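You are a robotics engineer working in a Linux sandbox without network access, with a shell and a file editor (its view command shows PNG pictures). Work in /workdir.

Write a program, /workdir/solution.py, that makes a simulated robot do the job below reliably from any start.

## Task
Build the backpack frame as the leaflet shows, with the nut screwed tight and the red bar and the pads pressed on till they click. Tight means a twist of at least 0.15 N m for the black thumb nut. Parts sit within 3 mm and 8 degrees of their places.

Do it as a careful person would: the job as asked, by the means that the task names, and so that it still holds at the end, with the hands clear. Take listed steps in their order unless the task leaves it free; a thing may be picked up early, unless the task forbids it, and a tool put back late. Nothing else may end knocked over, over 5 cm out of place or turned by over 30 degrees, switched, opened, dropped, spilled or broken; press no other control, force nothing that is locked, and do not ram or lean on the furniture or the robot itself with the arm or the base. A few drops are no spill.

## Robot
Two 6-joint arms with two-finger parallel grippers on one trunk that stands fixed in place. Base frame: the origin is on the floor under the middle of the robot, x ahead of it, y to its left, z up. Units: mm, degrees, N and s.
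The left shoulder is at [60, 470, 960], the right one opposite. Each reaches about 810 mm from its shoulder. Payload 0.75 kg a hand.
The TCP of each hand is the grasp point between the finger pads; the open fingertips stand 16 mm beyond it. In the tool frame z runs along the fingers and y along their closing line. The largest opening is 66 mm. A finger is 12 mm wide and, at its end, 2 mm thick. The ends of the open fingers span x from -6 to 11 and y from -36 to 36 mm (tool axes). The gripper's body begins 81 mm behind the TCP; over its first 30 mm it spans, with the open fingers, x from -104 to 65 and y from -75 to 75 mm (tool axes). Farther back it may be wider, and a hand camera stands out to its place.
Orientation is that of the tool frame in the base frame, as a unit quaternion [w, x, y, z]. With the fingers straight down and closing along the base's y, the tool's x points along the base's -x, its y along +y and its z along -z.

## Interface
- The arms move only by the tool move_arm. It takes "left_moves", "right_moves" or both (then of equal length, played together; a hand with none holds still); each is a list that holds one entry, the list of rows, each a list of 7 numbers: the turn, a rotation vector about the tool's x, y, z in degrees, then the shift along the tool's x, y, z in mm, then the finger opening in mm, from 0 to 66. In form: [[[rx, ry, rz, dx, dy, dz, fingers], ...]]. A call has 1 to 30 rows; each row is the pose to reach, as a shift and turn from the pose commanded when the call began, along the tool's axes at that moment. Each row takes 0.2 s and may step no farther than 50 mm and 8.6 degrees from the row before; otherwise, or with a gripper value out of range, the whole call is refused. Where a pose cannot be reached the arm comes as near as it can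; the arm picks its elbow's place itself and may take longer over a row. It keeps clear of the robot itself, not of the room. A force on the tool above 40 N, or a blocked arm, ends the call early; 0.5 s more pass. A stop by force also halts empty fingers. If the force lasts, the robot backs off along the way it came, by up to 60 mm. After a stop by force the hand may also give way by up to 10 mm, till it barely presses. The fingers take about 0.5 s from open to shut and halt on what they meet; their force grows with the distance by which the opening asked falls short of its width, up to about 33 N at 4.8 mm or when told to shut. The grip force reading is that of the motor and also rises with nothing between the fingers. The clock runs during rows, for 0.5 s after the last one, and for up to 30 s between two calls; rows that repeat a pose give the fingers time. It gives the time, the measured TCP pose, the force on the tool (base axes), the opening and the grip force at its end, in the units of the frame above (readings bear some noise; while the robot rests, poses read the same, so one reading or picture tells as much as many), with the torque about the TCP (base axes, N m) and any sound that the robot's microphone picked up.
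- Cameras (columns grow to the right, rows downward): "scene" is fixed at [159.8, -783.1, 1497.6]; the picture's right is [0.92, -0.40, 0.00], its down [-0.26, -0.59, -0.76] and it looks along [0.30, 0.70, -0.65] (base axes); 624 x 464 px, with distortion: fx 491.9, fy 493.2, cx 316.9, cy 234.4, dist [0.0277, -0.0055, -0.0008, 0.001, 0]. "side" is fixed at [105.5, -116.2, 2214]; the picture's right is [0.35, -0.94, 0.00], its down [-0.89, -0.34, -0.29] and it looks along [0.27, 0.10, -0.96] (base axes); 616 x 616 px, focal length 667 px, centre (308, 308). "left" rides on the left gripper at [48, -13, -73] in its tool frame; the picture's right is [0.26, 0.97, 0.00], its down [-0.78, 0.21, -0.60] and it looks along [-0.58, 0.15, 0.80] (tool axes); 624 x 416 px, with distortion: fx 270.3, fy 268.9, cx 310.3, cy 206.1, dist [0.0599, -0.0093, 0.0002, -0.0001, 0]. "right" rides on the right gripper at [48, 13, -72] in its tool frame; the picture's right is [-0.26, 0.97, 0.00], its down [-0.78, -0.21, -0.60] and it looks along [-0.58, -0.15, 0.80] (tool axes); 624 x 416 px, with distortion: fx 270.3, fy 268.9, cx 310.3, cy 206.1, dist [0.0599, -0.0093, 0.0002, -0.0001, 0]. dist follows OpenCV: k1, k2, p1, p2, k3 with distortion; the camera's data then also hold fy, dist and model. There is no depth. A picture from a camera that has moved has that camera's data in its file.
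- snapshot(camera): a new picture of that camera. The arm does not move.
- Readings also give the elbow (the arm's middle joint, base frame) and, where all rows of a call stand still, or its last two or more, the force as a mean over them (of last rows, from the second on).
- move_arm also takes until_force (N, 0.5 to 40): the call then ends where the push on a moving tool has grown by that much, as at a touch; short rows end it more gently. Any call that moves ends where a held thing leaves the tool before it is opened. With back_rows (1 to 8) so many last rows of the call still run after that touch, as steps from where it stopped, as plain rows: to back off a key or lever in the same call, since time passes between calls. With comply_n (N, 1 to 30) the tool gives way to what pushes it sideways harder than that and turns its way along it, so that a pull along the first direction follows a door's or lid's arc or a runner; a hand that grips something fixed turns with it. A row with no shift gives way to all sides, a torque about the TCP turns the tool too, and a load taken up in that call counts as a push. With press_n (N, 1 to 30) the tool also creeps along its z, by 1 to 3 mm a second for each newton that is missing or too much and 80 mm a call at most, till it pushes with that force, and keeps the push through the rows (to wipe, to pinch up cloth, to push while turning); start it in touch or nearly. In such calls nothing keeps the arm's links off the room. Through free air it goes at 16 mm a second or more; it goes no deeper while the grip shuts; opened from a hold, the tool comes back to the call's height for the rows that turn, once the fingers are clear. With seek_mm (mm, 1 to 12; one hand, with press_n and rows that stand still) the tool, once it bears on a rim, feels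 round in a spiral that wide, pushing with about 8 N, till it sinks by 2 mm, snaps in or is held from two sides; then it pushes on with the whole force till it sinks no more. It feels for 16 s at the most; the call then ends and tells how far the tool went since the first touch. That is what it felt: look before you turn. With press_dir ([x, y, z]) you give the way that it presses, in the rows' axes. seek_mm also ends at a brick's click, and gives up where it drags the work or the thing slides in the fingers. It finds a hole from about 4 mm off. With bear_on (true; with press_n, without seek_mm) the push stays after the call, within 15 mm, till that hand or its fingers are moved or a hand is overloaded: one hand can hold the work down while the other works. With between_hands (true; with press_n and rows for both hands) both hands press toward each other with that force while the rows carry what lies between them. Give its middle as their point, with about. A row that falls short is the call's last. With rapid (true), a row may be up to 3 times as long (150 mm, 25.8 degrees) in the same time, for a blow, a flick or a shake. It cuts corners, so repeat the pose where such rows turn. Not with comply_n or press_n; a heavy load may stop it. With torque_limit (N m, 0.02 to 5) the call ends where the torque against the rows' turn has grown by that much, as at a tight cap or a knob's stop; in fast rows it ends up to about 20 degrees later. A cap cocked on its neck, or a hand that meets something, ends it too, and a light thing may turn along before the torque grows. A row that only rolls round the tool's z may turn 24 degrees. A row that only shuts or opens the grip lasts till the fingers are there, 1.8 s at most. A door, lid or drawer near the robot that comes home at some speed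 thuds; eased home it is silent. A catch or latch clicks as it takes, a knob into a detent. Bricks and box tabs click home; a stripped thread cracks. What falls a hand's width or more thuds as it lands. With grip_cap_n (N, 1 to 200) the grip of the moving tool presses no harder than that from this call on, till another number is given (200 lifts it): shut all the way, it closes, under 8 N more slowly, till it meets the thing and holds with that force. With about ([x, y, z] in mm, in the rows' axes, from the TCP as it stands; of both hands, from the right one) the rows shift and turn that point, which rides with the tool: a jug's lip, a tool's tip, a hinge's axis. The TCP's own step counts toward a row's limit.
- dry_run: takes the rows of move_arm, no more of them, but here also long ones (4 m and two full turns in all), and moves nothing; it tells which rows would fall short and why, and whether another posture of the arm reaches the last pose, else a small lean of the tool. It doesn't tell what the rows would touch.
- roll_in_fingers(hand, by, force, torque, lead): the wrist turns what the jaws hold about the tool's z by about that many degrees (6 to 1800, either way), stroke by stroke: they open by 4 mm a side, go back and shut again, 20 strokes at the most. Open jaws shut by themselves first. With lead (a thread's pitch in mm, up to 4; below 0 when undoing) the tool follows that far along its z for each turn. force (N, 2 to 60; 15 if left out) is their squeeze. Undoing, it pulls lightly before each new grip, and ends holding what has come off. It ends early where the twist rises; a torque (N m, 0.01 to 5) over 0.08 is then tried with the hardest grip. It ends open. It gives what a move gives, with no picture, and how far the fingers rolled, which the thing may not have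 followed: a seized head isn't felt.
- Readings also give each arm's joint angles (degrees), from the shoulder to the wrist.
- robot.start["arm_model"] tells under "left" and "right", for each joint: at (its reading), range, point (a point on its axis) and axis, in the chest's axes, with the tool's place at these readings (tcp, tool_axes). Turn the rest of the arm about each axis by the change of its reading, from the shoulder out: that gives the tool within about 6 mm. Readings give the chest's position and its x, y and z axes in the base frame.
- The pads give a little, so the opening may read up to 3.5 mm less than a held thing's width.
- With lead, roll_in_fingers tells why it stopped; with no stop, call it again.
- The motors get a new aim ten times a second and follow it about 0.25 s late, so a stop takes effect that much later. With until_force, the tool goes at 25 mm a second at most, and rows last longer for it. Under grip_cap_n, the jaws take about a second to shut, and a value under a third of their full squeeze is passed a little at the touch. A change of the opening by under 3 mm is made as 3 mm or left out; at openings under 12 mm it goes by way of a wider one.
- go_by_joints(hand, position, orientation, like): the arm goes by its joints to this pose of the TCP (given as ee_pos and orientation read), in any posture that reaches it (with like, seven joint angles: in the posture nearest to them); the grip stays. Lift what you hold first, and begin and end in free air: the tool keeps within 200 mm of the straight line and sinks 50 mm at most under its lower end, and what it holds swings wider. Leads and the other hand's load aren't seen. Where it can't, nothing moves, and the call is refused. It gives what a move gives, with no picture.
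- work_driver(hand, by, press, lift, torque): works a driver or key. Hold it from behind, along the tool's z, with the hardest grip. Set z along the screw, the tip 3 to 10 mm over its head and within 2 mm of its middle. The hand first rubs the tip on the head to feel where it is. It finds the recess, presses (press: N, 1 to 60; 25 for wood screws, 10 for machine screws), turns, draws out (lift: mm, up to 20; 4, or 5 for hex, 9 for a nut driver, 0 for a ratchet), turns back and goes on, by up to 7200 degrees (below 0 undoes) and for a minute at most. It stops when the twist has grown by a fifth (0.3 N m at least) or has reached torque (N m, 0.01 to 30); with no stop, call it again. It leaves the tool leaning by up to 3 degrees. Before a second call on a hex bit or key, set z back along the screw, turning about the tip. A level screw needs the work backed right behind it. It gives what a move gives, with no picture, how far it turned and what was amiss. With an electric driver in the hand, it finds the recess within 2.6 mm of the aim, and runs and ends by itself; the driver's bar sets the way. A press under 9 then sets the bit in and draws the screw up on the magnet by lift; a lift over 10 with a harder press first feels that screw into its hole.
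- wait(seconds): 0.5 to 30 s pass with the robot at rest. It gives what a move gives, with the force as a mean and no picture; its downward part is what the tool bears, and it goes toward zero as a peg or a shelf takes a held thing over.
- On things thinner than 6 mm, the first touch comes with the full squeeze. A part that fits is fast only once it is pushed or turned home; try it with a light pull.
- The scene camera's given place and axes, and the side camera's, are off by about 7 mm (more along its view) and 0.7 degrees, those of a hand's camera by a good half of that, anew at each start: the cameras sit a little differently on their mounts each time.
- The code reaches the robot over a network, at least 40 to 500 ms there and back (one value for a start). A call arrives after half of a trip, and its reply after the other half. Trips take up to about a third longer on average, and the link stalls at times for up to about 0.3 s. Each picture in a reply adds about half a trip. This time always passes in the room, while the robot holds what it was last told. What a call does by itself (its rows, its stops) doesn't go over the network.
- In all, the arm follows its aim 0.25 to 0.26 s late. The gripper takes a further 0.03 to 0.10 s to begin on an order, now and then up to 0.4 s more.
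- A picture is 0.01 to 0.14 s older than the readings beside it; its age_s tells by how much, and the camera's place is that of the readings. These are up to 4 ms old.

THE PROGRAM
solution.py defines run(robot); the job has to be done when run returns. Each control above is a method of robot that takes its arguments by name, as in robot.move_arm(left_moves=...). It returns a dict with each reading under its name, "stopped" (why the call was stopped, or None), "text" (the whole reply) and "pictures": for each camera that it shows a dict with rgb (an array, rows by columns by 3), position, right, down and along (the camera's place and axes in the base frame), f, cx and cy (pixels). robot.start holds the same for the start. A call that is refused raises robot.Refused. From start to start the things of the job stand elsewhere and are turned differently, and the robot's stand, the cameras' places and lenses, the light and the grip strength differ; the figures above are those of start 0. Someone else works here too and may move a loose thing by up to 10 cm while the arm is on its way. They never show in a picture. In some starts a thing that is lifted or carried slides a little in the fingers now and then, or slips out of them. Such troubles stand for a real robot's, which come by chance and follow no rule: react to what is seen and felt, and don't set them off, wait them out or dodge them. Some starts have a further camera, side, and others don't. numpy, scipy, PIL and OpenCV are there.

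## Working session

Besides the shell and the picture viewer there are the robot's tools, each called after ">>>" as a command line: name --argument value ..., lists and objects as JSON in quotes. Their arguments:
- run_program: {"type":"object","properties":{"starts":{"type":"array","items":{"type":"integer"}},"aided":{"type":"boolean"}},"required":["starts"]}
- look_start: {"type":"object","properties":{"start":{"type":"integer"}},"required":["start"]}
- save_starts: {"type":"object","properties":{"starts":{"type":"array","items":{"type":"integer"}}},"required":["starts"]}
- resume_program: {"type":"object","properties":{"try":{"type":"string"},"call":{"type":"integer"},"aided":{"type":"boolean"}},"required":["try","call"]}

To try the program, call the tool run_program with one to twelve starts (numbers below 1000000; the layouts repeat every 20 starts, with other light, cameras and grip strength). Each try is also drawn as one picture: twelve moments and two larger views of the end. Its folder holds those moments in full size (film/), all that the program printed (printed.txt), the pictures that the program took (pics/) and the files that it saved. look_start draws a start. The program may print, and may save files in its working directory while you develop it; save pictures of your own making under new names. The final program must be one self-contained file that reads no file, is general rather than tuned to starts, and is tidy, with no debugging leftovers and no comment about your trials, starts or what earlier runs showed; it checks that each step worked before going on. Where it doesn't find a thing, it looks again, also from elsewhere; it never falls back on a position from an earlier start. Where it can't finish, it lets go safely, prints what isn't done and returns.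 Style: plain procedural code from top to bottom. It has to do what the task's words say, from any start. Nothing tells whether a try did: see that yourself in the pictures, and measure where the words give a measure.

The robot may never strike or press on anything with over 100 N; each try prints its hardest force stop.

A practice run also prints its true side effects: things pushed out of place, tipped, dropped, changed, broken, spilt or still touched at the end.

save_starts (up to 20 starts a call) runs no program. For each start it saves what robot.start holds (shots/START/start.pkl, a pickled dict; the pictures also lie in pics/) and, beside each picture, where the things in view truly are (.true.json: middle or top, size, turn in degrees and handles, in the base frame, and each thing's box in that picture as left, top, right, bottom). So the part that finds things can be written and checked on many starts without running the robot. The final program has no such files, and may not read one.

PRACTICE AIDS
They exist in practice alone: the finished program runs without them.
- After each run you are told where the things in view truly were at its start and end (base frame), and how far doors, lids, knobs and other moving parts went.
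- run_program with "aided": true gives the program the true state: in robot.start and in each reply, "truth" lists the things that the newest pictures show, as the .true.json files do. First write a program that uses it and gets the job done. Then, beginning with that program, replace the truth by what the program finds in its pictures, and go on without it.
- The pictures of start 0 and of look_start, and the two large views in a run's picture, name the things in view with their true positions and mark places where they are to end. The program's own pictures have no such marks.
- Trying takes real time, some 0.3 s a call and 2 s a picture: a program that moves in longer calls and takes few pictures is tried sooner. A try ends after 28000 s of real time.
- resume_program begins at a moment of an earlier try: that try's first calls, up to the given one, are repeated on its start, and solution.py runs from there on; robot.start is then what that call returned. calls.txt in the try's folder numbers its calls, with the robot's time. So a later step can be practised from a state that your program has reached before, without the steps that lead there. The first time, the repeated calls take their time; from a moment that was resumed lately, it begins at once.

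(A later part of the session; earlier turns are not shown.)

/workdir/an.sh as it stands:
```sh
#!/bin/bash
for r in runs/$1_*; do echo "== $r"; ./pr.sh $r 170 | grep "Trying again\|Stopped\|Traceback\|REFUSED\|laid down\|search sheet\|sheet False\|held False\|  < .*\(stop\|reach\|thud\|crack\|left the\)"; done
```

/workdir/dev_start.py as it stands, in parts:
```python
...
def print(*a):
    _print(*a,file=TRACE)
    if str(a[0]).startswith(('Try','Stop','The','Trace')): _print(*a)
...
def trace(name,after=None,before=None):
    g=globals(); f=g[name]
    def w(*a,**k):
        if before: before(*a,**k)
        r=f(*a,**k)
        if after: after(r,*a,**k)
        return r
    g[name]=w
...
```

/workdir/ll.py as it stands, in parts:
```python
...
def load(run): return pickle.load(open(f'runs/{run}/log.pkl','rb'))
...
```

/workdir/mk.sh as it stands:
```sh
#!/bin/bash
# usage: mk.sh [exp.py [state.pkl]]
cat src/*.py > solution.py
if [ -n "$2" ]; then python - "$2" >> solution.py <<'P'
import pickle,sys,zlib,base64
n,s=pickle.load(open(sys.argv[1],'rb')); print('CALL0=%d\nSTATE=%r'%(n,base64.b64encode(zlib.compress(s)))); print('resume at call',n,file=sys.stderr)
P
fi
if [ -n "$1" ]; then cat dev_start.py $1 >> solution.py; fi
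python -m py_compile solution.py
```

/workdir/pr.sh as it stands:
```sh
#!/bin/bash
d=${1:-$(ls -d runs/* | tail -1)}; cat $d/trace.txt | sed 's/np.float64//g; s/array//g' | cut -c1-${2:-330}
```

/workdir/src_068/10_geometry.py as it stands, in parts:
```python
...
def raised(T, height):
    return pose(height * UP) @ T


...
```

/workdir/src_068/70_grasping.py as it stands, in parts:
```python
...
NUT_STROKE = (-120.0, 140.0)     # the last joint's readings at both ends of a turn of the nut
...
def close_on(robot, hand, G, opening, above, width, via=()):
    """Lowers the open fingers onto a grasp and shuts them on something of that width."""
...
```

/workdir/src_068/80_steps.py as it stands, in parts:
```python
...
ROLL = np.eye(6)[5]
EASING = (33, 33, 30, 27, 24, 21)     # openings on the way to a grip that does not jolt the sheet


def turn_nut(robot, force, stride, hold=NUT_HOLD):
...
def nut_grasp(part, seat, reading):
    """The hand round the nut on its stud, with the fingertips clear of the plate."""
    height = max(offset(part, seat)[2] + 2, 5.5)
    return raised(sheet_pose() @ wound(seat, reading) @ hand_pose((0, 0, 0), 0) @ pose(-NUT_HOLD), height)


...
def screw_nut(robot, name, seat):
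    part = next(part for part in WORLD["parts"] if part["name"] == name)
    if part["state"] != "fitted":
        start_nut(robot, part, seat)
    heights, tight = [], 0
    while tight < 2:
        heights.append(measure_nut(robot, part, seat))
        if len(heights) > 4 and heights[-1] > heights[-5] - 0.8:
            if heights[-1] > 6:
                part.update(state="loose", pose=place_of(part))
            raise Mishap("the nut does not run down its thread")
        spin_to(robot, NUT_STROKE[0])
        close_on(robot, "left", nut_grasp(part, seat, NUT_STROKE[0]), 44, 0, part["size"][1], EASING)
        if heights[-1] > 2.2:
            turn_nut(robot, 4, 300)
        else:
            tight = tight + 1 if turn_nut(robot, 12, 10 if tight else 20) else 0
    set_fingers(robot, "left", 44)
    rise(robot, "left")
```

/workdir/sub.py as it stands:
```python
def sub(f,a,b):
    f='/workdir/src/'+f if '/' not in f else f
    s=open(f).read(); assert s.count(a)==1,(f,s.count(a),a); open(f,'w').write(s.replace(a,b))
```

```bash
cd /workdir && for s in 245 248 256; do echo "=== $s"; ls runs/067_start$s | tr '\n' ' '; echo; awk '/==== plate/{p=1} /==== stay.s last/{p=0} p' runs/067_start$s/trace.txt | grep "seated\|turned\|sheet \|grip" | tail -42 | cut -c1-200; done
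```

```text
=== 245
calls.txt film film.png log.pkl pics printed.txt solution.py state_job0.pkl state_job1.pkl state_job10.pkl state_job2.pkl state_job3.pkl state_job4.pkl state_job5.pkl state_job6.pkl state_job7.pkl state_job8.pkl state_job9.pkl trace.txt 
   247 sheet True 145 0.94 [ 0.1 -0.2 -0.0 -0.0 -0.0 -0.2] -> [ 447.8  152.8  743.0 -178.2] [450, 152, 755]/-178/0
   254 sheet True 114 0.97 [ 0.1 -0.3 -0.0  0.0 -0.0  0.0] -> [ 447.8  153.1  743.0 -178.2] [450, 152, 755]/-178/0
   260 sheet True 106 0.97 [ 1.0 -1.0 -0.2 -0.0 -0.1  0.2] -> [ 447.1  153.9  743.0 -178.0] [449, 153, 755]/-178/0
   264 turned False  q5 139 tcp [-81.3   1.0  45.3]
   268 sheet True 202 0.94 [-1.2  0.9  0.1 -0.0 -0.0 -0.1] -> [ 448.3  153.1  743.0 -178.1] [451, 152, 755]/-178/0
   268 seated 35 0.82 [-0.4 -0.2 -0.9  0.0  0.0 -0.0] [-0.3 -0.1  6.7  0.0 -0.0 -0.0] | [533, 155, 775]/-67/0
   275 grip miss [ 1.3  6.7  0.4] open 44 lean 0 w 24.2 q5 -121
   279 turned False  q5 139 tcp [-76.6  -1.0  35.5]
   283 sheet True 196 0.94 [ 2.9 -1.1  0.3 -0.0 -0.0  0.1] -> [ 445.5  153.9  743.1 -178.0] [448, 153, 755]/-178/0
   283 seated 35 0.81 [-0.0 -0.3 -0.2  0.0 -0.0 -0.0] [-0.3 -0.4  6.5  0.1 -0.0 -0.0] | [530, 156, 774]/36/0
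   293 grip miss [ 1.0  1.0  0.6] open 44 lean 0 w 24.5 q5 -120
   297 turned False  q5 140 tcp [-80.2  -0.1  41.0]
   301 sheet True 199 0.93 [ 0.8  0.2  0.2 -0.0 -0.0 -0.0] -> [ 444.7  153.7  743.1 -178.0] [447, 153, 755]/-178/0
   301 seated 31 0.81 [-0.0  0.0 -1.1  0.0 -0.0  0.0] [-0.3 -0.4  5.4  0.1 -0.1 -0.0] | [529, 156, 773]/137/0
   318 sheet True 180 0.94 [ 2.0 -2.9 -0.0 -0.0 -0.0 -0.2] -> [ 442.8  156.4  743.1 -178.1] [445, 156, 755]/-178/0
   318 seated 25 0.77 [-0.0 -0.1 -0.1 -0.0  0.0 -0.0] [-0.3 -0.5  5.3  0.1 -0.0 -0.0] | [527, 158, 773]/136/0
   328 grip miss [ 0.8  4.1  0.2] open 44 lean 0 w 24.5 q5 -121
   332 turned False  q5 139 tcp [-79.0  -1.8  36.9]
   336 sheet True 203 0.94 [ 1.5 -1.8 -0.0 -0.0 -0.0 -0.0] -> [ 441.4  158.0  743.1 -178.1] [444, 157, 755]/-178/0
   336 seated 28 0.75 [-0.2 -0.0 -0.8 -0.0  0.0  0.0] [-0.4 -0.5  4.5  0.1 -0.0 -0.0] | [526, 160, 772]/-124/0
   347 grip miss [ 2.2  5.8  0.3] open 44 lean 0 w 23.8 q5 -121
   351 turned False  q5 139 tcp [-78.8  -2.4  34.2]
   355 sheet True 204 0.94 [ 0.9 -1.6  0.1 -0.0 -0.0  0.1] -> [ 440.5  159.5  743.1 -178.0] [443, 159, 755]/-178/0
   355 seated 31 0.78 [-0.0 -0.2 -0.9  0.0  0.0 -0.0] [-0.5 -0.6  3.6  0.1 -0.0 -0.0] | [525, 162, 771]/-27/0
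   364 grip miss [ 1.7  5.1  0.3] open 44 lean 0 w 23.8 q5 -121
   368 turned False  q5 139 tcp [-80.9  -1.5  34.0]
   372 sheet True 191 0.92 [-1.6 -1.4  0.1 -0.0 -0.0 -0.5] -> [ 442.1  160.9  743.1 -178.5] [444, 161, 755]/-179/0
   372 seated 30 0.76 [-0.2  0.0 -0.7  0.0  0.0  0.0] [-0.6 -0.6  3.0  0.1 -0.1 -0.0] | [526, 162, 770]/78/0
   380 grip miss [ 1.2  3.6  0.5] open 44 lean 0 w 24.0 q5 -121
   384 turned False  q5 139 tcp [-80.0  -0.9  35.4]
   388 sheet True 201 0.93 [-0.3 -1.2  0.1 -0.0 -0.0 -0.1] -> [ 442.4  162.0  743.1 -178.5] [445, 161, 755]/-179/0
   388 seated 30 0.78 [-0.0  0.1 -1.0  0.0  0.0  0.0] [-0.6 -0.5  2.0  0.1 -0.0  0.0] | [527, 163, 769]/-179/0
   396 grip miss [ 2.1  1.9  0.3] open 44 lean 0 w 24.5 q5 -121
   411 turned False 0.04 0.03 0.01 0.01 -0.01 q5 138 tcp [-78.0  -0.3  36.9]
   415 sheet True 207 0.93 [ 0.9 -0.4  0.1 -0.0 -0.0  0.0] -> [ 441.5  162.3  743.1 -178.5] [443, 162, 755]/-179/0
   415 seated 27 0.79 [-0.0 -0.1 -0.9  0.0  0.0 -0.0] [-0.6 -0.6  1.2  0.1 -0.0  0.0] | [525, 164, 768]/-77/0
   427 grip miss [ 1.1  3.1  0.1] open 44 lean 0 w 24.5 q5 -120
   436 turned True 0.03 0.04 0.20 0.12 0.29 q5 7 tcp [-81.9  -0.2  34.9]
   440 sheet True 199 0.91 [ 2.0 -1.6  0.2 -0.0 -0.0  0.1] -> [ 439.7  163.8  743.1 -178.4] [442, 163, 755]/-179/0
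   440 seated 26 0.80 [ 0.2  0.2 -0.4  0.0  0.0  0.0] [-0.5 -0.4  0.8  0.1  0.0  0.0] | [524, 165, 768]/177/0
   449 grip miss [ 0.9  1.5  0.2] open 44 lean 0 w 24.5 q5 -120
   454 turned True 0.01 -0.01 0.08 0.26 0.39 q5 -98 tcp [-83.1  -3.8  36.7]
=== 248
calls.txt film film.png log.pkl pics printed.txt solution.py state_job0.pkl state_job1.pkl state_job10.pkl state_job2.pkl state_job3.pkl state_job4.pkl state_job5.pkl state_job6.pkl state_job7.pkl state_job8.pkl state_job9.pkl trace.txt 
   237 seated 135 1.00 [ 0.1 -0.0 -0.1  0.6  0.6  0.0] [-0.2 -0.1  0.7  0.5  0.4  0.1] | [502, 138, 759]/-145/0
   243 grip miss [ 1.6  1.6  0.2] open 41 lean 0 w 24.2 q5 14
   247 sheet True 131 0.94 [ 0.4  0.3  0.0 -0.0 -0.0  0.0] -> [ 438.2   80.8  743.2 -146.0] [435, 91, 755]/-145/0
   254 sheet True 179 0.88 [ 0.1 -0.8  0.5 -0.1 -0.2 -0.0] -> [ 438.2   81.0  743.2 -146.0] [435, 91, 755]/-145/0
   258 sheet True 172 0.87 [-0.3 -0.7  0.1 -0.1 -0.1  0.2] -> [ 438.3   81.5  743.2 -145.9] [435, 92, 755]/-145/0
   262 turned False  q5 139 tcp [-81.4  -0.0  43.1]
   266 sheet True 192 0.98 [ 0.0  0.6 -0.2 -0.1 -0.0 -0.1] -> [ 438.7   80.9  743.1 -146.0] [435, 92, 755]/-145/0
   266 seated 36 0.83 [-0.4 -0.4 -0.9  0.0 -0.0 -0.0] [-0.3 -0.2  6.6  0.0 -0.0  0.0] | [502, 139, 775]/-55/0
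   276 grip miss [ 0.9  3.2  0.4] open 44 lean 0 w 23.9 q5 -114
   280 turned False  q5 139 tcp [-80.2  -2.1  38.9]
   284 sheet True 193 0.98 [ 0.0 -0.9 -0.2 -0.1 -0.0  0.1] -> [ 438.3   81.5  743.1 -145.8] [435, 93, 755]/-145/0
   284 seated 33 0.75 [-0.0 -0.2 -0.8  0.0  0.0 -0.0] [-0.3 -0.4  5.9  0.1 -0.0  0.0] | [502, 140, 774]/50/0
   296 grip miss [ 0.8  1.8  0.5] open 44 lean 0 w 23.7 q5 -114
   300 turned False  q5 140 tcp [-81.3  -1.1  39.6]
   304 sheet True 195 0.97 [-0.6  0.0 -0.3 -0.1  0.0 -0.1] -> [ 438.8   81.7  743.1 -146.0] [435, 93, 755]/-145/0
   304 seated 34 0.78 [-0.2  0.1 -0.9  0.0  0.0  0.0] [-0.4 -0.4  5.0  0.1 -0.0  0.0] | [502, 141, 773]/156/0
   312 grip miss [ 2.5  5.0  0.4] open 44 lean 0 w 23.5 q5 -114
   316 turned False  q5 139 tcp [-79.8  -2.4  35.6]
   320 sheet True 193 0.97 [-0.2 -1.2 -0.3 -0.1 -0.0 -0.2] -> [ 438.5   82.6  743.0 -146.1] [435, 94, 755]/-145/0
   320 seated 36 0.81 [-0.1 -0.0 -1.0  0.0  0.0  0.0] [-0.5 -0.4  4.1  0.1 -0.0  0.0] | [502, 141, 772]/-97/0
   331 grip miss [ 2.0  1.5  0.2] open 44 lean 0 w 23.5 q5 -113
   335 turned False  q5 139 tcp [-80.8  -2.2  38.3]
   339 sheet True 197 0.98 [-1.3 -0.5 -0.1 -0.1 -0.0  0.0] -> [ 439.3   83.7  743.0 -146.1] [436, 95, 755]/-145/0
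   339 seated 36 0.79 [-0.1  0.0 -0.8  0.0  0.0  0.0] [-0.5 -0.4  3.3  0.1 -0.0  0.0] | [503, 142, 771]/10/0
   347 grip miss [ 2.4  4.7  0.4] open 44 lean 0 w 23.5 q5 -114
   351 turned False  q5 139 tcp [-80.5  -2.1  34.5]
   355 sheet True 175 0.94 [ 0.8  5.8  0.0  0.0 -0.0 -0.9] -> [ 441.8   78.6  743.0 -147.1] [438, 90, 755]/-146/0
   355 seated 35 0.80 [-0.0  0.2 -0.6 -0.0  0.0  0.0] [-0.5 -0.2  2.7  0.1 -0.0  0.0] | [506, 136, 770]/117/0
   363 grip miss [ 1.6  4.2  0.5] open 44 lean 0 w 23.7 q5 -114
   367 turned False  q5 139 tcp [-80.3  -2.6  34.9]
   371 sheet True 198 0.97 [-0.9 -1.2 -0.1 -0.1 -0.0 -0.0] -> [ 442.0   80.0  743.0 -147.1] [438, 91, 755]/-146/0
   371 seated 34 0.75 [ 0.1 -0.2 -1.0  0.0  0.0 -0.0] [-0.5 -0.4  1.8  0.1 -0.0  0.0] | [506, 137, 769]/-135/0
   379 grip miss [ 1.9  4.3  0.6] open 44 lean 0 w 23.7 q5 -114
   394 turned False 0.07 0.07 0.07 0.03 0.06 q5 140 tcp [-79.3  -2.0  34.5]
   398 sheet True 197 0.98 [ 1.0  0.8  0.1 -0.0 -0.1 -0.1] -> [ 441.7   78.7  742.9 -147.3] [438, 90, 755]/-146/0
   398 seated 36 0.84 [ 0.2  0.0 -1.2 -0.0  0.0 -0.0] [-0.4 -0.4  0.6  0.1  0.0  0.0] | [506, 136, 768]/-27/0
   406 grip miss [ 1.5  4.0  0.4] open 44 lean 0 w 23.7 q5 -114
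   416 turned True 0.04 0.01 0.12 0.16 0.30 q5 34 tcp [-81.8   1.3  35.3]
   420 sheet True 199 0.98 [ 0.2 -0.9 -0.0 -0.0 -0.0  0.1] -> [ 441.1   79.3  742.9 -147.2] [437, 91, 755]/-146/0
   420 seated 37 0.85 [-0.0 -0.0 -0.2  0.0  0.0 -0.0] [-0.4 -0.4  0.4  0.1  0.0  0.0] | [505, 137, 768]/-172/0
   431 grip miss [ 2.2  1.6  0.3] open 44 lean 0 w 23.7 q5 -114
   434 turned True 0.02 0.04 -0.02 0.00 0.34 q5 -106 tcp [-84.9  -3.0  37.6]
=== 256
calls.txt film film.png log.pkl pics printed.txt solution.py state_job0.pkl state_job1.pkl state_job10.pkl state_job2.pkl state_job3.pkl state_job4.pkl state_job5.pkl state_job6.pkl state_job7.pkl state_job8.pkl state_job9.pkl trace.txt 
   237 grip miss [ 1.5  3.6  0.5] open 44 lean 0 w 24.0 q5 -118
   241 turned False  q5 139 tcp [-80.0  -2.1  39.0]
   245 sheet True 194 0.88 [-0.9 -0.2  0.1 -0.1  0.0 -0.1] -> [ 414.5   50.8  743.2 -149.2] [420, 51, 755]/-149/0
   245 seated 34 0.81 [-0.2 -0.2 -0.9  0.0 -0.0 -0.0] [-0.4 -0.3  6.2  0.1 -0.0 -0.0] | [491, 93, 774]/-111/0
   255 grip miss [ 1.5  1.8  0.1] open 44 lean 0 w 24.1 q5 -118
   259 turned False  q5 139 tcp [-80.2  -2.5  39.5]
   263 sheet True 195 0.88 [-0.4 -1.1  0.2 -0.1 -0.0  0.1] -> [ 414.3   51.8  743.2 -149.1] [421, 52, 755]/-149/0
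   263 seated 33 0.79 [ 0.0 -0.2 -1.0  0.0 -0.0 -0.0] [-0.4 -0.4  5.2  0.1 -0.0 -0.0] | [491, 94, 773]/-7/0
   270 grip miss [ 3.0  6.9  0.5] open 44 lean 0 w 24.5 q5 -118
   274 turned False  q5 138 tcp [-82.2  -4.4  34.3]
   278 sheet True 197 0.85 [ 0.8  2.0 -0.0 -0.0  0.0 -1.2] -> [ 414.6   49.7  743.2 -150.3] [421, 50, 755]/-151/0
   278 seated 32 0.80 [-0.1  0.0 -0.8 -0.0 -0.0  0.0] [-0.5 -0.4  4.5  0.1 -0.1 -0.0] | [492, 90, 772]/109/0
   288 grip miss [ 1.9  4.1  0.3] open 44 lean 0 w 23.8 q5 -118
   292 turned False  q5 140 tcp [-79.6  -3.0  35.9]
   296 sheet True 194 0.87 [-0.6 -0.6  0.1 -0.0 -0.0  0.2] -> [ 414.9   50.3  743.2 -150.0] [421, 51, 755]/-150/0
   296 seated 30 0.78 [-0.1  0.0 -0.9  0.0  0.0  0.0] [-0.5 -0.4  3.6  0.1 -0.1 -0.0] | [492, 92, 771]/-147/0
   305 grip miss [ 0.4  3.3  0.3] open 44 lean 0 w 24.1 q5 -118
   309 turned False  q5 140 tcp [-80.3  -2.5  35.8]
   313 sheet True 197 0.87 [ 0.1 -1.4 -0.0 -0.1 -0.0  0.2] -> [ 414.2   51.3  743.2 -149.9] [420, 52, 755]/-150/0
   313 seated 27 0.76 [ 0.1  0.1 -1.2  0.0  0.0  0.0] [-0.4 -0.4  2.5  0.1 -0.0  0.0] | [491, 93, 770]/-43/0
   324 grip miss [ 1.7  3.4  0.5] open 44 lean 0 w 24.5 q5 -118
   328 turned False  q5 139 tcp [-79.9  -2.2  35.5]
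   332 sheet True 194 0.86 [-1.0 -0.5  0.1 -0.0 -0.0 -0.2] -> [ 414.9   52.1  743.2 -150.0] [421, 52, 755]/-150/0
   332 seated 29 0.78 [ 0.1 -0.1 -0.7  0.0  0.0 -0.0] [-0.4 -0.5  1.8  0.1 -0.0  0.0] | [492, 93, 769]/60/0
   347 sheet True 180 0.88 [-4.4 -4.9  0.1 -0.0 -0.0  0.1] -> [ 416.3   58.3  743.2 -149.9] [422, 59, 755]/-150/0
   347 seated 33 0.80 [-0.2 -0.2  0.0  0.0  0.0 -0.0] [-0.5 -0.6  1.8  0.1 -0.0  0.0] | [494, 100, 769]/58/0
   355 grip miss [ 0.9  2.3  0.4] open 44 lean 0 w 24.5 q5 -118
   370 turned False 0.07 0.04 0.09 0.05 0.02 q5 140 tcp [-80.5  -1.5  36.2]
   374 sheet True 197 0.87 [-0.4 -1.0  0.3 -0.1 -0.0 -0.3] -> [ 416.3   59.1  743.2 -150.2] [423, 59, 755]/-150/0
   374 seated 30 0.80 [ 0.0  0.2 -0.7  0.0  0.0  0.0] [-0.5 -0.4  1.1  0.2 -0.0  0.0] | [494, 100, 768]/159/0
   383 grip miss [ 0.4  0.1  0.1] open 44 lean 0 w 24.1 q5 -118
   392 turned True 0.07 0.05 0.07 0.15 0.31 q5 20 tcp [-82.1   1.9  38.7]
   396 sheet True 203 0.87 [ 0.1 -0.2  0.1 -0.0 -0.0  0.1] -> [ 416.2   59.3  743.2 -150.0] [422, 60, 755]/-150/0
   396 seated 29 0.82 [ 0.0  0.0 -0.8  0.0  0.0 -0.0] [-0.4 -0.4  0.4  0.2 -0.0  0.0] | [494, 100, 768]/26/0
   414 sheet True 174 0.89 [-5.4 -4.5 -0.0 -0.0  0.0 -0.5] -> [ 418.6   65.5  743.2 -150.5] [424, 66, 755]/-151/0
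   414 seated 32 0.83 [-0.1 -0.2  0.1  0.0  0.0 -0.0] [-0.5 -0.6  0.4  0.2 -0.0  0.0] | [496, 106, 768]/26/0
   426 grip miss [ 1.2  2.8  0.4] open 44 lean 0 w 24.5 q5 -118
   429 turned True 0.02 0.00 -0.04 0.05 0.29 q5 -100 tcp [-85.0  -3.1  36.1]
   433 sheet True 205 0.85 [ 0.4 -0.6  0.0 -0.0 -0.0  0.1] -> [ 418.0   65.8  743.2 -150.4] [424, 66, 755]/-151/0
   433 seated 27 0.84 [ 0.0  0.1 -0.0  0.0  0.0  0.0] [-0.5 -0.5  0.4  0.2  0.0  0.0] | [495, 107, 768]/25/0
   442 grip miss [ 1.6  1.3  0.2] open 44 lean 0 w 24.5 q5 -118
   447 turned True -0.01 0.04 0.20 0.09 0.38 q5 -95 tcp [-86.7  -2.6  36.6]
```

```bash
cd /workdir && for b in 057 058 059 060 061 064 065 066 067 068; do ls -d runs/${b}_* >/dev/null 2>&1 || continue; python - $b <<'E'
import sys,glob,re,numpy as np
b=sys.argv[1]; Z=[];M=[];ZT=[]
for f in glob.glob(f'runs/{b}_*/trace.txt'):
    t=open(f).read()
    for m in re.finditer(r'grip miss \[ *(\S+) +(\S+) +(\S+)\] open 44 lean 0.*\n(?:.*<.*\n)*.*turned (\w+) (.*)q5.*tcp \[ *(\S+) +(\S+) +(\S+)\]',t):
        M.append(float(m[2])); (ZT if m[5].strip() else Z).append(float(m[8]))
if M: print(b,len(M),'sink at grip',np.percentile(M,[10,50,90,100]).round(1),'free z',np.percentile(Z,[0,10,50,90]).round(1),'tight z',np.percentile(ZT,[0,10,50,90]).round(1))
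E
done; ls runs | cut -c1-3 | uniq -c | tail -14 | tr '\n' ' '
```

```text
057 63 sink at grip [0.  0.9 1.8 3. ] free z [37.  37.8 39.2 42.1] tight z [36.4 36.6 38.1 39. ]
060 72 sink at grip [0.  1.2 2.1 3.3] free z [36.7 37.3 39.5 41.1] tight z [34.4 35.9 38.1 39.3]
061 90 sink at grip [-0.4  0.6  1.7  3.1] free z [36.2 37.6 39.8 42.1] tight z [35.2 37.1 38.3 39.4]
067 104 sink at grip [1.1 2.3 4.4 6.9] free z [34.  35.3 38.2 40.4] tight z [34.  35.  36.8 38.1]
068 108 sink at grip [1.  2.6 3.9 4.9] free z [34.6 36.1 38.  40.2] tight z [34.4 34.9 36.8 38.6]
      4 056       8 057       1 058       1 059       8 060      10 061      10 062      10 063       1 064       1 065       1 066      12 067      12 068      10 069 
```

```bash
cd /workdir && python - <<'E'
import pickle,glob,numpy as np
for b in ('061','067','068'):
  for r in sorted(glob.glob(f'runs/{b}_*')):
    try: L=pickle.load(open(r+'/log.pkl','rb'))
    except Exception as e: continue
    out=[]
    for n,name,k,rep,st in L:
        T=rep.get('truth') or []
        sh=[t for t in T if 'frame sheet' in t['name']]; pl=[t for t in T if 'hip plate' in t['name']]
        if sh and pl and abs(pl[0]['centre'][2]-759)<1.5 and np.hypot(*np.subtract(pl[0]['centre'][:2],sh[0]['centre'][:2]))<90:
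            d=round((pl[0]['yaw']-sh[0]['yaw']+90)%180-90)
            if not out or out[-1][1]!=d: out.append((n,d))
    print(r,out)
E
```

```text
runs/061_start224 [(242, 0), (302, -1), (326, 0), (351, -1), (374, 0), (423, -1), (452, 0), (472, -1)]
runs/061_start225 [(226, 0), (314, -1), (342, 0), (385, -1), (477, 0)]
runs/061_start226 [(209, 1), (265, 0), (404, -1)]
runs/061_start227 [(215, 0), (328, -1)]
runs/061_start229 [(197, 0), (227, -1), (298, 0), (357, -1)]
runs/061_start230 [(208, 1), (250, 0), (316, 1), (339, 0)]
runs/061_start231 [(187, 0), (241, 1), (253, 0), (427, -1)]
runs/061_start232 [(204, 0), (371, -1), (443, 0)]
runs/061_start233 [(254, 0), (462, -1), (524, 0), (537, -1)]
runs/061_start234 [(223, 0), (329, 1), (356, 0), (447, -1), (523, 0)]
runs/067_start243 [(232, 1), (266, 0), (315, 1), (354, 0), (440, -1), (492, 0), (494, -1), (513, 0), (535, -1), (627, 0), (638, -1)]
runs/067_start244 [(242, 0), (289, 1), (306, 0), (494, -1), (593, 0)]
runs/067_start245 [(231, 0), (372, -3), (460, -4), (524, -5), (557, -4)]
runs/067_start246 [(214, 0), (268, 1), (335, 0)]
runs/067_start247 [(221, 0), (243, 1), (251, 0), (297, -1), (314, 0), (357, -1), (384, 0), (405, -1), (445, 0), (449, -1), (481, 0), (487, -1), (513, 0), (592, -1)]
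runs/067_start248 [(237, 0), (355, -4), (467, -5), (469, -4), (507, -5), (570, -4), (636, -5)]
runs/067_start251 [(178, 0), (345, -1), (390, 0), (403, -1), (421, 0)]
runs/067_start254 [(248, 1), (335, 0), (372, 1)]
runs/067_start255 [(198, -1), (224, 0), (232, -1), (249, 0), (363, -1), (540, 0)]
runs/067_start256 [(194, 0), (278, -5), (296, -6), (313, -5), (347, -4), (396, -5), (414, -4), (453, -5), (520, -4), (602, -5), (614, -4)]
runs/067_start258 [(208, 0), (443, -1), (459, 0), (475, -1)]
runs/067_start262 [(188, 1), (210, 0), (304, -1), (386, 0), (396, -1), (414, 0), (434, -1), (454, 0)]
runs/068_start260 [(191, 0), (219, 1), (231, 0), (255, 1), (280, 0), (333, -1), (349, 0), (371, -1), (386, 0), (399, -1), (401, 0), (495, -1), (504, 0)]
runs/068_start261 [(207, 0), (264, 1), (276, 0), (364, -1), (479, 0), (537, -1)]
runs/068_start264 [(240, 0), (395, -1), (435, 0), (466, -1), (508, 0), (597, -1), (606, 0), (617, -1)]
runs/068_start267 [(188, 0), (339, -1), (351, 0), (372, -1), (448, 0), (518, -1)]
runs/068_start269 [(183, 0), (488, -1)]
runs/068_start270 [(195, 1), (302, 0), (343, -1), (409, 0)]
runs/068_start272 [(241, 0), (282, 1), (295, 0), (388, -1), (423, 0), (460, -1), (462, 0), (559, -1)]
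runs/068_start273 [(220, 0), (277, -1), (292, 0), (372, -1), (443, 0), (445, -1), (568, 0)]
runs/068_start274 [(209, 0), (308, -1), (321, 0), (390, -1)]
runs/068_start275 [(203, 0), (365, -1)]
runs/068_start277 [(195, 0), (218, -1), (226, 0), (364, -1), (371, 0), (386, -1), (500, 0), (508, -1)]
runs/068_start279 [(197, 0), (317, -1), (509, -2), (517, -1)]
```

```bash
cd /workdir && python - <<'E'
from sub import sub
sub('80_steps.py','''EASING = (33, 33, 30, 27, 24, 21)     # openings on the way to a grip that does not jolt the sheet
''','''EASING = (33, 33, 30, 27, 24, 21)     # openings on the way to a grip that does not jolt the sheet
SINKING = 2.0     # how far the soft arm sinks meanwhile
''')
sub('80_steps.py','''        close_on(robot, "left", nut_grasp(part, seat, NUT_STROKE[0]), 44, 0, part["size"][1], EASING)
''','''        close_on(robot, "left", raised(nut_grasp(part, seat, NUT_STROKE[0]), SINKING), 44, 0, part["size"][1], EASING)
''')
E
diff -r src_068 src; ./mk.sh none.py
```

```text
diff -r src_068/80_steps.py src/80_steps.py
377a378
> SINKING = 2.0     # how far the soft arm sinks meanwhile
446c447
<         close_on(robot, "left", nut_grasp(part, seat, NUT_STROKE[0]), 44, 0, part["size"][1], EASING)
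---
>         close_on(robot, "left", raised(nut_grasp(part, seat, NUT_STROKE[0]), SINKING), 44, 0, part["size"][1], EASING)
```

>>> run_program --starts '[245,248,256,1022]' --aided true

```text
start 245: the program ran to its end; ended at 947 s after 523 calls; force stops 0; side effects: none; picture: runs/070_start245/film.png
truly, at the start (base frame, mm): frame stay middle [577.0, -287.0, 761.0], turned 105.0 degrees; frame stay middle [593.0, -345.0, 761.0], turned 105.0 degrees; teal hip plate middle [630.0, 400.0, 758.0], turned -90.0 degrees; red top bar middle [635.0, 315.0, 756.0], turned -90.0 degrees; black thumb nut middle [518.0, 293.0, 754.0], turned 90.0 degrees; shoulder pad middle [498.0, 403.0, 757.0], turned -90.0 degrees; shoulder pad middle [428.0, 396.0, 757.0], turned -22.0 degrees; lumbar pad middle [450.0, 308.0, 759.0], turned 0.0 degrees; pad board middle [570.0, 355.0, 748.0], turned -90.0 degrees; backpack frame sheet middle [570.0, 80.0, 755.0], turned -90.0 degrees
truly, at the end (base frame, mm): frame stay middle [500.0, 91.0, 749.0], turned 176.0 degrees; frame stay middle [623.0, 82.0, 749.0], turned 177.0 degrees; teal hip plate middle [566.0, 156.0, 759.0], turned -94.0 degrees; red top bar middle [552.0, -47.0, 752.0], turned -94.0 degrees; black thumb nut middle [566.0, 156.0, 768.0], turned -90.0 degrees; shoulder pad middle [529.0, 15.0, 753.0], turned 87.0 degrees; shoulder pad middle [583.0, 11.0, 753.0], turned 86.0 degrees; lumbar pad middle [562.0, 93.0, 755.0], turned 86.0 degrees; pad board middle [570.0, 355.0, 748.0], turned -90.0 degrees; stay board middle [585.0, -317.0, 750.0], turned -75.0 degrees; backpack frame sheet middle [560.0, 75.0, 755.0], turned -94.0 degrees; teal cord lock barrel middle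 [710.0, -645.0, 764.0], turned -90.0 degrees
The frame is built.

start 248: the program ran to its end; ended at 1278 s after 574 calls; force stops 0; side effects: none; picture: runs/070_start248/film.png
truly, at the start (base frame, mm): frame stay middle [557.0, -279.0, 761.0], turned 78.0 degrees; frame stay middle [545.0, -338.0, 761.0], turned 78.0 degrees; teal hip plate middle [630.0, 400.0, 758.0], turned -90.0 degrees; red top bar middle [635.0, 315.0, 756.0], turned -90.0 degrees; black thumb nut middle [518.0, 293.0, 754.0], turned 90.0 degrees; shoulder pad middle [498.0, 403.0, 757.0], turned -90.0 degrees; shoulder pad middle [411.0, 471.0, 753.0], turned 101.0 degrees; lumbar pad middle [427.0, 272.0, 759.0], turned 96.0 degrees; pad board middle [570.0, 355.0, 748.0], turned -90.0 degrees; backpack frame sheet middle [570.0, 80.0, 755.0], turned -90.0 degrees
truly, at the end (base frame, mm): frame stay middle [500.0, 93.0, 749.0], turned 178.0 degrees; frame stay middle [624.0, 88.0, 749.0], turned 178.0 degrees; teal hip plate middle [564.0, 161.0, 759.0], turned -93.0 degrees; red top bar middle [557.0, -43.0, 752.0], turned -92.0 degrees; black thumb nut middle [564.0, 161.0, 768.0], turned -120.0 degrees; shoulder pad middle [586.0, 16.0, 753.0], turned 88.0 degrees; shoulder pad middle [532.0, 18.0, 753.0], turned 88.0 degrees; lumbar pad middle [562.0, 97.0, 755.0], turned 88.0 degrees; stay board middle [551.0, -310.0, 750.0], turned -102.0 degrees; pad board middle [570.0, 355.0, 748.0], turned -90.0 degrees; backpack frame sheet middle [561.0, 79.0, 755.0], turned -92.0 degrees
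Trying again: the bar is not where it was
The frame is built.

start 256: the program ran to its end; ended at 1066 s after 488 calls; force stops 0; side effects: none; picture: runs/070_start256/film.png
truly, at the start (base frame, mm): frame stay middle [511.0, -371.0, 761.0], turned 83.0 degrees; frame stay middle [504.0, -430.0, 761.0], turned 83.0 degrees; teal hip plate middle [530.0, 350.0, 758.0], turned -90.0 degrees; red top bar middle [535.0, 265.0, 756.0], turned -90.0 degrees; black thumb nut middle [476.0, 219.0, 754.0], turned -75.0 degrees; shoulder pad middle [398.0, 353.0, 757.0], turned -90.0 degrees; shoulder pad middle [303.0, 368.0, 755.0], turned -62.0 degrees; lumbar pad middle [370.0, 244.0, 759.0], turned 17.0 degrees; backpack frame sheet middle [470.0, 30.0, 755.0], turned -90.0 degrees; pad board middle [470.0, 305.0, 748.0], turned -90.0 degrees
truly, at the end (base frame, mm): frame stay middle [400.0, 36.0, 749.0], turned 179.0 degrees; frame stay middle [523.0, 33.0, 749.0], turned 179.0 degrees; teal hip plate middle [463.0, 104.0, 759.0], turned -92.0 degrees; red top bar middle [459.0, -99.0, 752.0], turned -91.0 degrees; black thumb nut middle [463.0, 104.0, 768.0], turned 82.0 degrees; shoulder pad middle [487.0, -40.0, 753.0], turned 88.0 degrees; shoulder pad middle [433.0, -39.0, 753.0], turned 89.0 degrees; lumbar pad middle [462.0, 41.0, 755.0], turned 89.0 degrees; pad board middle [470.0, 305.0, 748.0], turned -90.0 degrees; stay board middle [508.0, -400.0, 750.0], turned -97.0 degrees; backpack frame sheet middle [461.0, 23.0, 755.0], turned -91.0 degrees; red cord lock barrel middle [670.0, -695.0, 764.0], turned -90.0 degrees
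The frame is built.

start 1022: the program ran to its end; ended at 1063 s after 497 calls; force stops 0; side effects: none; picture: runs/070_start1022/film.png
truly, at the start (base frame, mm): frame stay middle [505.0, -365.0, 761.0], turned 89.0 degrees; frame stay middle [504.0, -425.0, 761.0], turned 89.0 degrees; teal hip plate middle [541.0, 363.0, 758.0], turned -93.0 degrees; red top bar middle [540.0, 278.0, 756.0], turned -93.0 degrees; black thumb nut middle [404.0, 279.0, 754.0], turned -3.0 degrees; shoulder pad middle [409.0, 374.0, 757.0], turned -93.0 degrees; shoulder pad middle [346.0, 378.0, 757.0], turned -93.0 degrees; lumbar pad middle [321.0, 258.0, 759.0], turned -106.0 degrees; pad board middle [478.0, 322.0, 748.0], turned -93.0 degrees; backpack frame sheet middle [470.0, 30.0, 755.0], turned -90.0 degrees
truly, at the end (base frame, mm): frame stay middle [404.0, 38.0, 749.0], turned 179.0 degrees; frame stay middle [527.0, 35.0, 749.0], turned 178.0 degrees; teal hip plate middle [467.0, 107.0, 759.0], turned -92.0 degrees; red top bar middle [463.0, -97.0, 752.0], turned -91.0 degrees; black thumb nut middle [467.0, 107.0, 768.0], turned 167.0 degrees; shoulder pad middle [491.0, -38.0, 753.0], turned 89.0 degrees; shoulder pad middle [437.0, -37.0, 753.0], turned 89.0 degrees; lumbar pad middle [466.0, 43.0, 755.0], turned -91.0 degrees; pad board middle [478.0, 322.0, 748.0], turned -93.0 degrees; stay board middle [504.0, -396.0, 750.0], turned -91.0 degrees; teal cord lock barrel middle [610.0, -695.0, 764.0], turned -90.0 degrees; backpack frame sheet middle [465.0, 25.0, 755.0], turned -91.0 degrees
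Trying again: the nut is not where it was
The frame is built.
```

```bash
cd /workdir; python - 070 <<'E'
import sys,glob,re,numpy as np
b=sys.argv[1]; Z=[];M=[];ZT=[]
for f in glob.glob(f'runs/{b}_*/trace.txt'):
    t=open(f).read()
    for m in re.finditer(r'grip miss \[ *(\S+) +(\S+) +(\S+)\] open 44 lean 0.*\n(?:.*<.*\n)*.*turned (\w+) (.*)q5.*tcp \[ *(\S+) +(\S+) +(\S+)\]',t):
        M.append(float(m[2])); (ZT if m[5].strip() else Z).append(float(m[8]))
if M: print(b,len(M),'sink at grip',np.percentile(M,[0,10,50,90,100]).round(1),'free z',np.percentile(Z,[0,10,50,90,100]).round(1),'tight z',np.percentile(ZT,[0,10,50,90,100]).round(1))
E
for s in 245 248 256 1022; do echo "=== $s"; awk '/==== nut/{p=1} /==== stay.s last/{p=0} p' runs/070_start$s/trace.txt | grep "seated\|turned\|grip" | tail -14 | cut -c1-170; done; ./an.sh 070
```

```text
070 36 sink at grip [1.1 1.3 2.8 4.2 5.1] free z [36.  37.1 39.6 42.2 42.7] tight z [36.9 37.5 38.2 38.8 39.1]
=== 245
   326 grip miss [ 0.5  1.5  0.4] open 44 lean 0 w 24.2 q5 -121
   330 turned False  q5 139 tcp [-79.7  -0.6  39.2]
   334 seated 31 0.78 [-0.0  0.0 -0.9  0.0  0.0  0.0] [-0.6 -0.4  2.6  0.1 -0.1  0.0] | [534, 159, 770]/87/0
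   338 grip miss [ 1.4  4.3  0.5] open 44 lean 0 w 23.5 q5 -121
   342 turned False  q5 139 tcp [-79.1  -0.8  36.8]
   346 seated 31 0.81 [-0.1  0.1 -0.7 -0.0  0.0  0.0] [-0.6 -0.3  1.9  0.0 -0.1  0.0] | [533, 160, 769]/-173/0
   352 grip miss [ 1.9  2.5  0.1] open 44 lean 0 w 24.0 q5 -121
   367 turned False 0.06 0.08 0.08 0.06 0.02 q5 139 tcp [-79.0   0.3  37.5]
   371 seated 28 0.75 [ 0.1  0.0 -1.1  0.0  0.0 -0.0] [-0.6 -0.3  0.8  0.1 -0.1  0.0] | [533, 160, 768]/-67/0
   376 grip miss [ 0.9  2.6  0.5] open 44 lean 0 w 24.2 q5 -121
   384 turned True 0.00 0.06 0.04 0.13 0.40 q5 -3 tcp [-83.6  -1.7  38.2]
   388 seated 25 0.82 [ 0.0 -0.3 -0.3  0.0  0.0 -0.0] [-0.5 -0.5  0.6  0.1 -0.1  0.0] | [533, 162, 768]/-172/0
   393 grip miss [ 1.2  2.7  0.3] open 44 lean 0 w 24.0 q5 -121
   397 turned True 0.00 -0.02 -0.01 0.27 0.39 q5 -108 tcp [-81.4  -4.2  38.8]
=== 248
   348 grip miss [ 1.3  1.1  0.6] open 44 lean 0 w 23.5 q5 -114
   352 turned False  q5 139 tcp [-80.0  -1.9  39.9]
   356 seated 36 0.81 [ 0.3 -0.0 -0.7  0.0 -0.0 -0.0] [-0.3 -0.4  2.7  0.2  0.0  0.0] | [505, 145, 770]/118/0
   362 grip miss [ 1.5  5.1  0.4] open 44 lean 0 w 23.7 q5 -114
   366 turned False  q5 139 tcp [-79.5  -3.7  36.0]
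   370 seated 35 0.78 [-0.2  0.0 -1.1  0.0  0.0  0.0] [-0.4 -0.4  1.6  0.2  0.0  0.0] | [504, 147, 769]/-134/0
   379 grip miss [ 1.8  2.8  0.5] open 44 lean 0 w 23.7 q5 -114
   394 turned False 0.13 0.08 0.07 0.11 0.07 q5 139 tcp [-78.9  -1.9  37.7]
   398 seated 37 0.87 [ 0.1  0.0 -1.1 -0.0 -0.0 -0.0] [-0.4 -0.4  0.6  0.2  0.0  0.0] | [504, 147, 768]/-26/0
   408 grip miss [ 2.2  2.6  0.5] open 44 lean 0 w 23.7 q5 -114
   418 turned True 0.10 0.09 0.05 0.24 0.30 q5 34 tcp [-80.3   1.4  38.5]
   422 seated 36 0.84 [ 0.0  0.1 -0.1 -0.0  0.0  0.0] [-0.4 -0.4  0.5  0.2  0.0  0.0] | [502, 148, 768]/-170/0
   427 grip miss [ 2.2  3.3  0.4] open 44 lean 0 w 23.7 q5 -114
   430 turned True 0.04 0.03 0.00 -0.01 0.36 q5 -106 tcp [-85.4  -2.5  38.2]
=== 256
   280 grip miss [ 0.2  2.4  0.2] open 44 lean 0 w 24.3 q5 -118
   284 turned False  q5 139 tcp [-81.2  -0.9  39.2]
   288 seated 30 0.78 [-0.1  0.0 -1.3  0.0  0.0  0.0] [-0.5 -0.4  2.5  0.1 -0.1  0.0] | [486, 87, 770]/-61/0
   296 grip miss [ 1.2  4.1  0.4] open 44 lean 0 w 24.0 q5 -118
   300 turned False  q5 139 tcp [-80.6  -2.5  36.8]
   304 seated 31 0.81 [ 0.0 -0.1 -0.7  0.0  0.0 -0.0] [-0.5 -0.5  1.8  0.1 -0.1  0.0] | [486, 88, 769]/39/0
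   310 grip miss [ 2.8  3.1  0.4] open 44 lean 0 w 23.6 q5 -118
   325 turned False 0.03 0.07 0.02 0.11 0.08 q5 140 tcp [-78.6  -3.2  37.6]
   329 seated 29 0.79 [ 0.0  0.1 -0.7 -0.0  0.0  0.0] [-0.5 -0.4  1.1  0.1 -0.1  0.0] | [485, 89, 768]/142/0
   337 grip miss [ 1.3  1.8  0.3] open 44 lean 0 w 24.0 q5 -118
   346 turned True 0.03 0.08 0.10 0.26 0.37 q5 10 tcp [-82.7   1.3  38.5]
   350 seated 29 0.84 [ 0.1  0.1 -0.6  0.0  0.0  0.0] [-0.5 -0.4  0.5  0.1 -0.1  0.0] | [484, 90, 768]/25/0
   358 grip miss [ 1.1  1.1  0.4] open 44 lean 0 w 24.5 q5 -118
   363 turned True 0.02 0.03 0.12 0.23 0.38 q5 -95 tcp [-85.7  -1.5  39.1]
=== 1022
   297 grip miss [ 1.4  2.7  0.4] open 44 lean 0 w 24.1 q5 -120
   301 turned False  q5 139 tcp [-80.3  -1.5  38.3]
   305 seated 36 0.80 [ 0.1 -0.1 -1.1 -0.0 -0.0 -0.0] [-0.4 -0.4  2.3  0.0 -0.0  0.0] | [491, 110, 770]/9/0
   311 grip miss [ 1.4  2.0  0.3] open 44 lean 0 w 23.6 q5 -120
   315 turned False  q5 140 tcp [-80.3  -2.1  39.0]
   319 seated 36 0.79 [-0.0  0.0 -0.8 -0.0 -0.0  0.0] [-0.4 -0.4  1.5  0.0 -0.0  0.0] | [491, 111, 769]/109/0
   325 grip miss [ 2.0  3.5  0.8] open 44 lean 0 w 24.0 q5 -120
   340 turned False 0.06 0.08 0.06 0.00 0.09 q5 139 tcp [-79.0  -2.7  36.9]
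   344 seated 35 0.80 [ 0.0 -0.1 -0.3 -0.0 -0.0 -0.0] [-0.4 -0.5  1.2  0.0 -0.0  0.0] | [490, 111, 768]/-144/0
   351 grip miss [ 1.9  3.0  0.4] open 44 lean 0 w 24.1 q5 -120
   359 turned True 0.03 0.04 0.08 0.10 0.38 q5 -2 tcp [-82.9  -0.1  37.9]
   363 seated 36 0.84 [-0.0 -0.0 -0.5  0.0 -0.0  0.0] [-0.4 -0.5  0.7  0.0 -0.0  0.0] | [488, 113, 768]/110/0
   367 grip miss [ 1.2  2.1  0.2] open 44 lean 0 w 23.8 q5 -120
   370 turned True 0.01 0.06 -0.03 -0.02 0.33 q5 -112 tcp [-84.2  -2.1  38.8]
== runs/070_start1022
Trying again: the nut is not where it was
== runs/070_start245
== runs/070_start248
Trying again: the bar is not where it was
== runs/070_start256
```

```bash
cd /workdir && ./mk.sh && cp -r src src_071 && cp solution.py final_071.py && diff final_069.py solution.py; grep -c "truth\|pickle\|open(" solution.py; ls runs | grep -c "start10[34]"
```

```text
1853a1854
> SINKING = 2.0     # how far the soft arm sinks meanwhile
1922c1923
<         close_on(robot, "left", nut_grasp(part, seat, NUT_STROKE[0]), 44, 0, part["size"][1], EASING)
---
>         close_on(robot, "left", raised(nut_grasp(part, seat, NUT_STROKE[0]), SINKING), 44, 0, part["size"][1], EASING)
0
0
```

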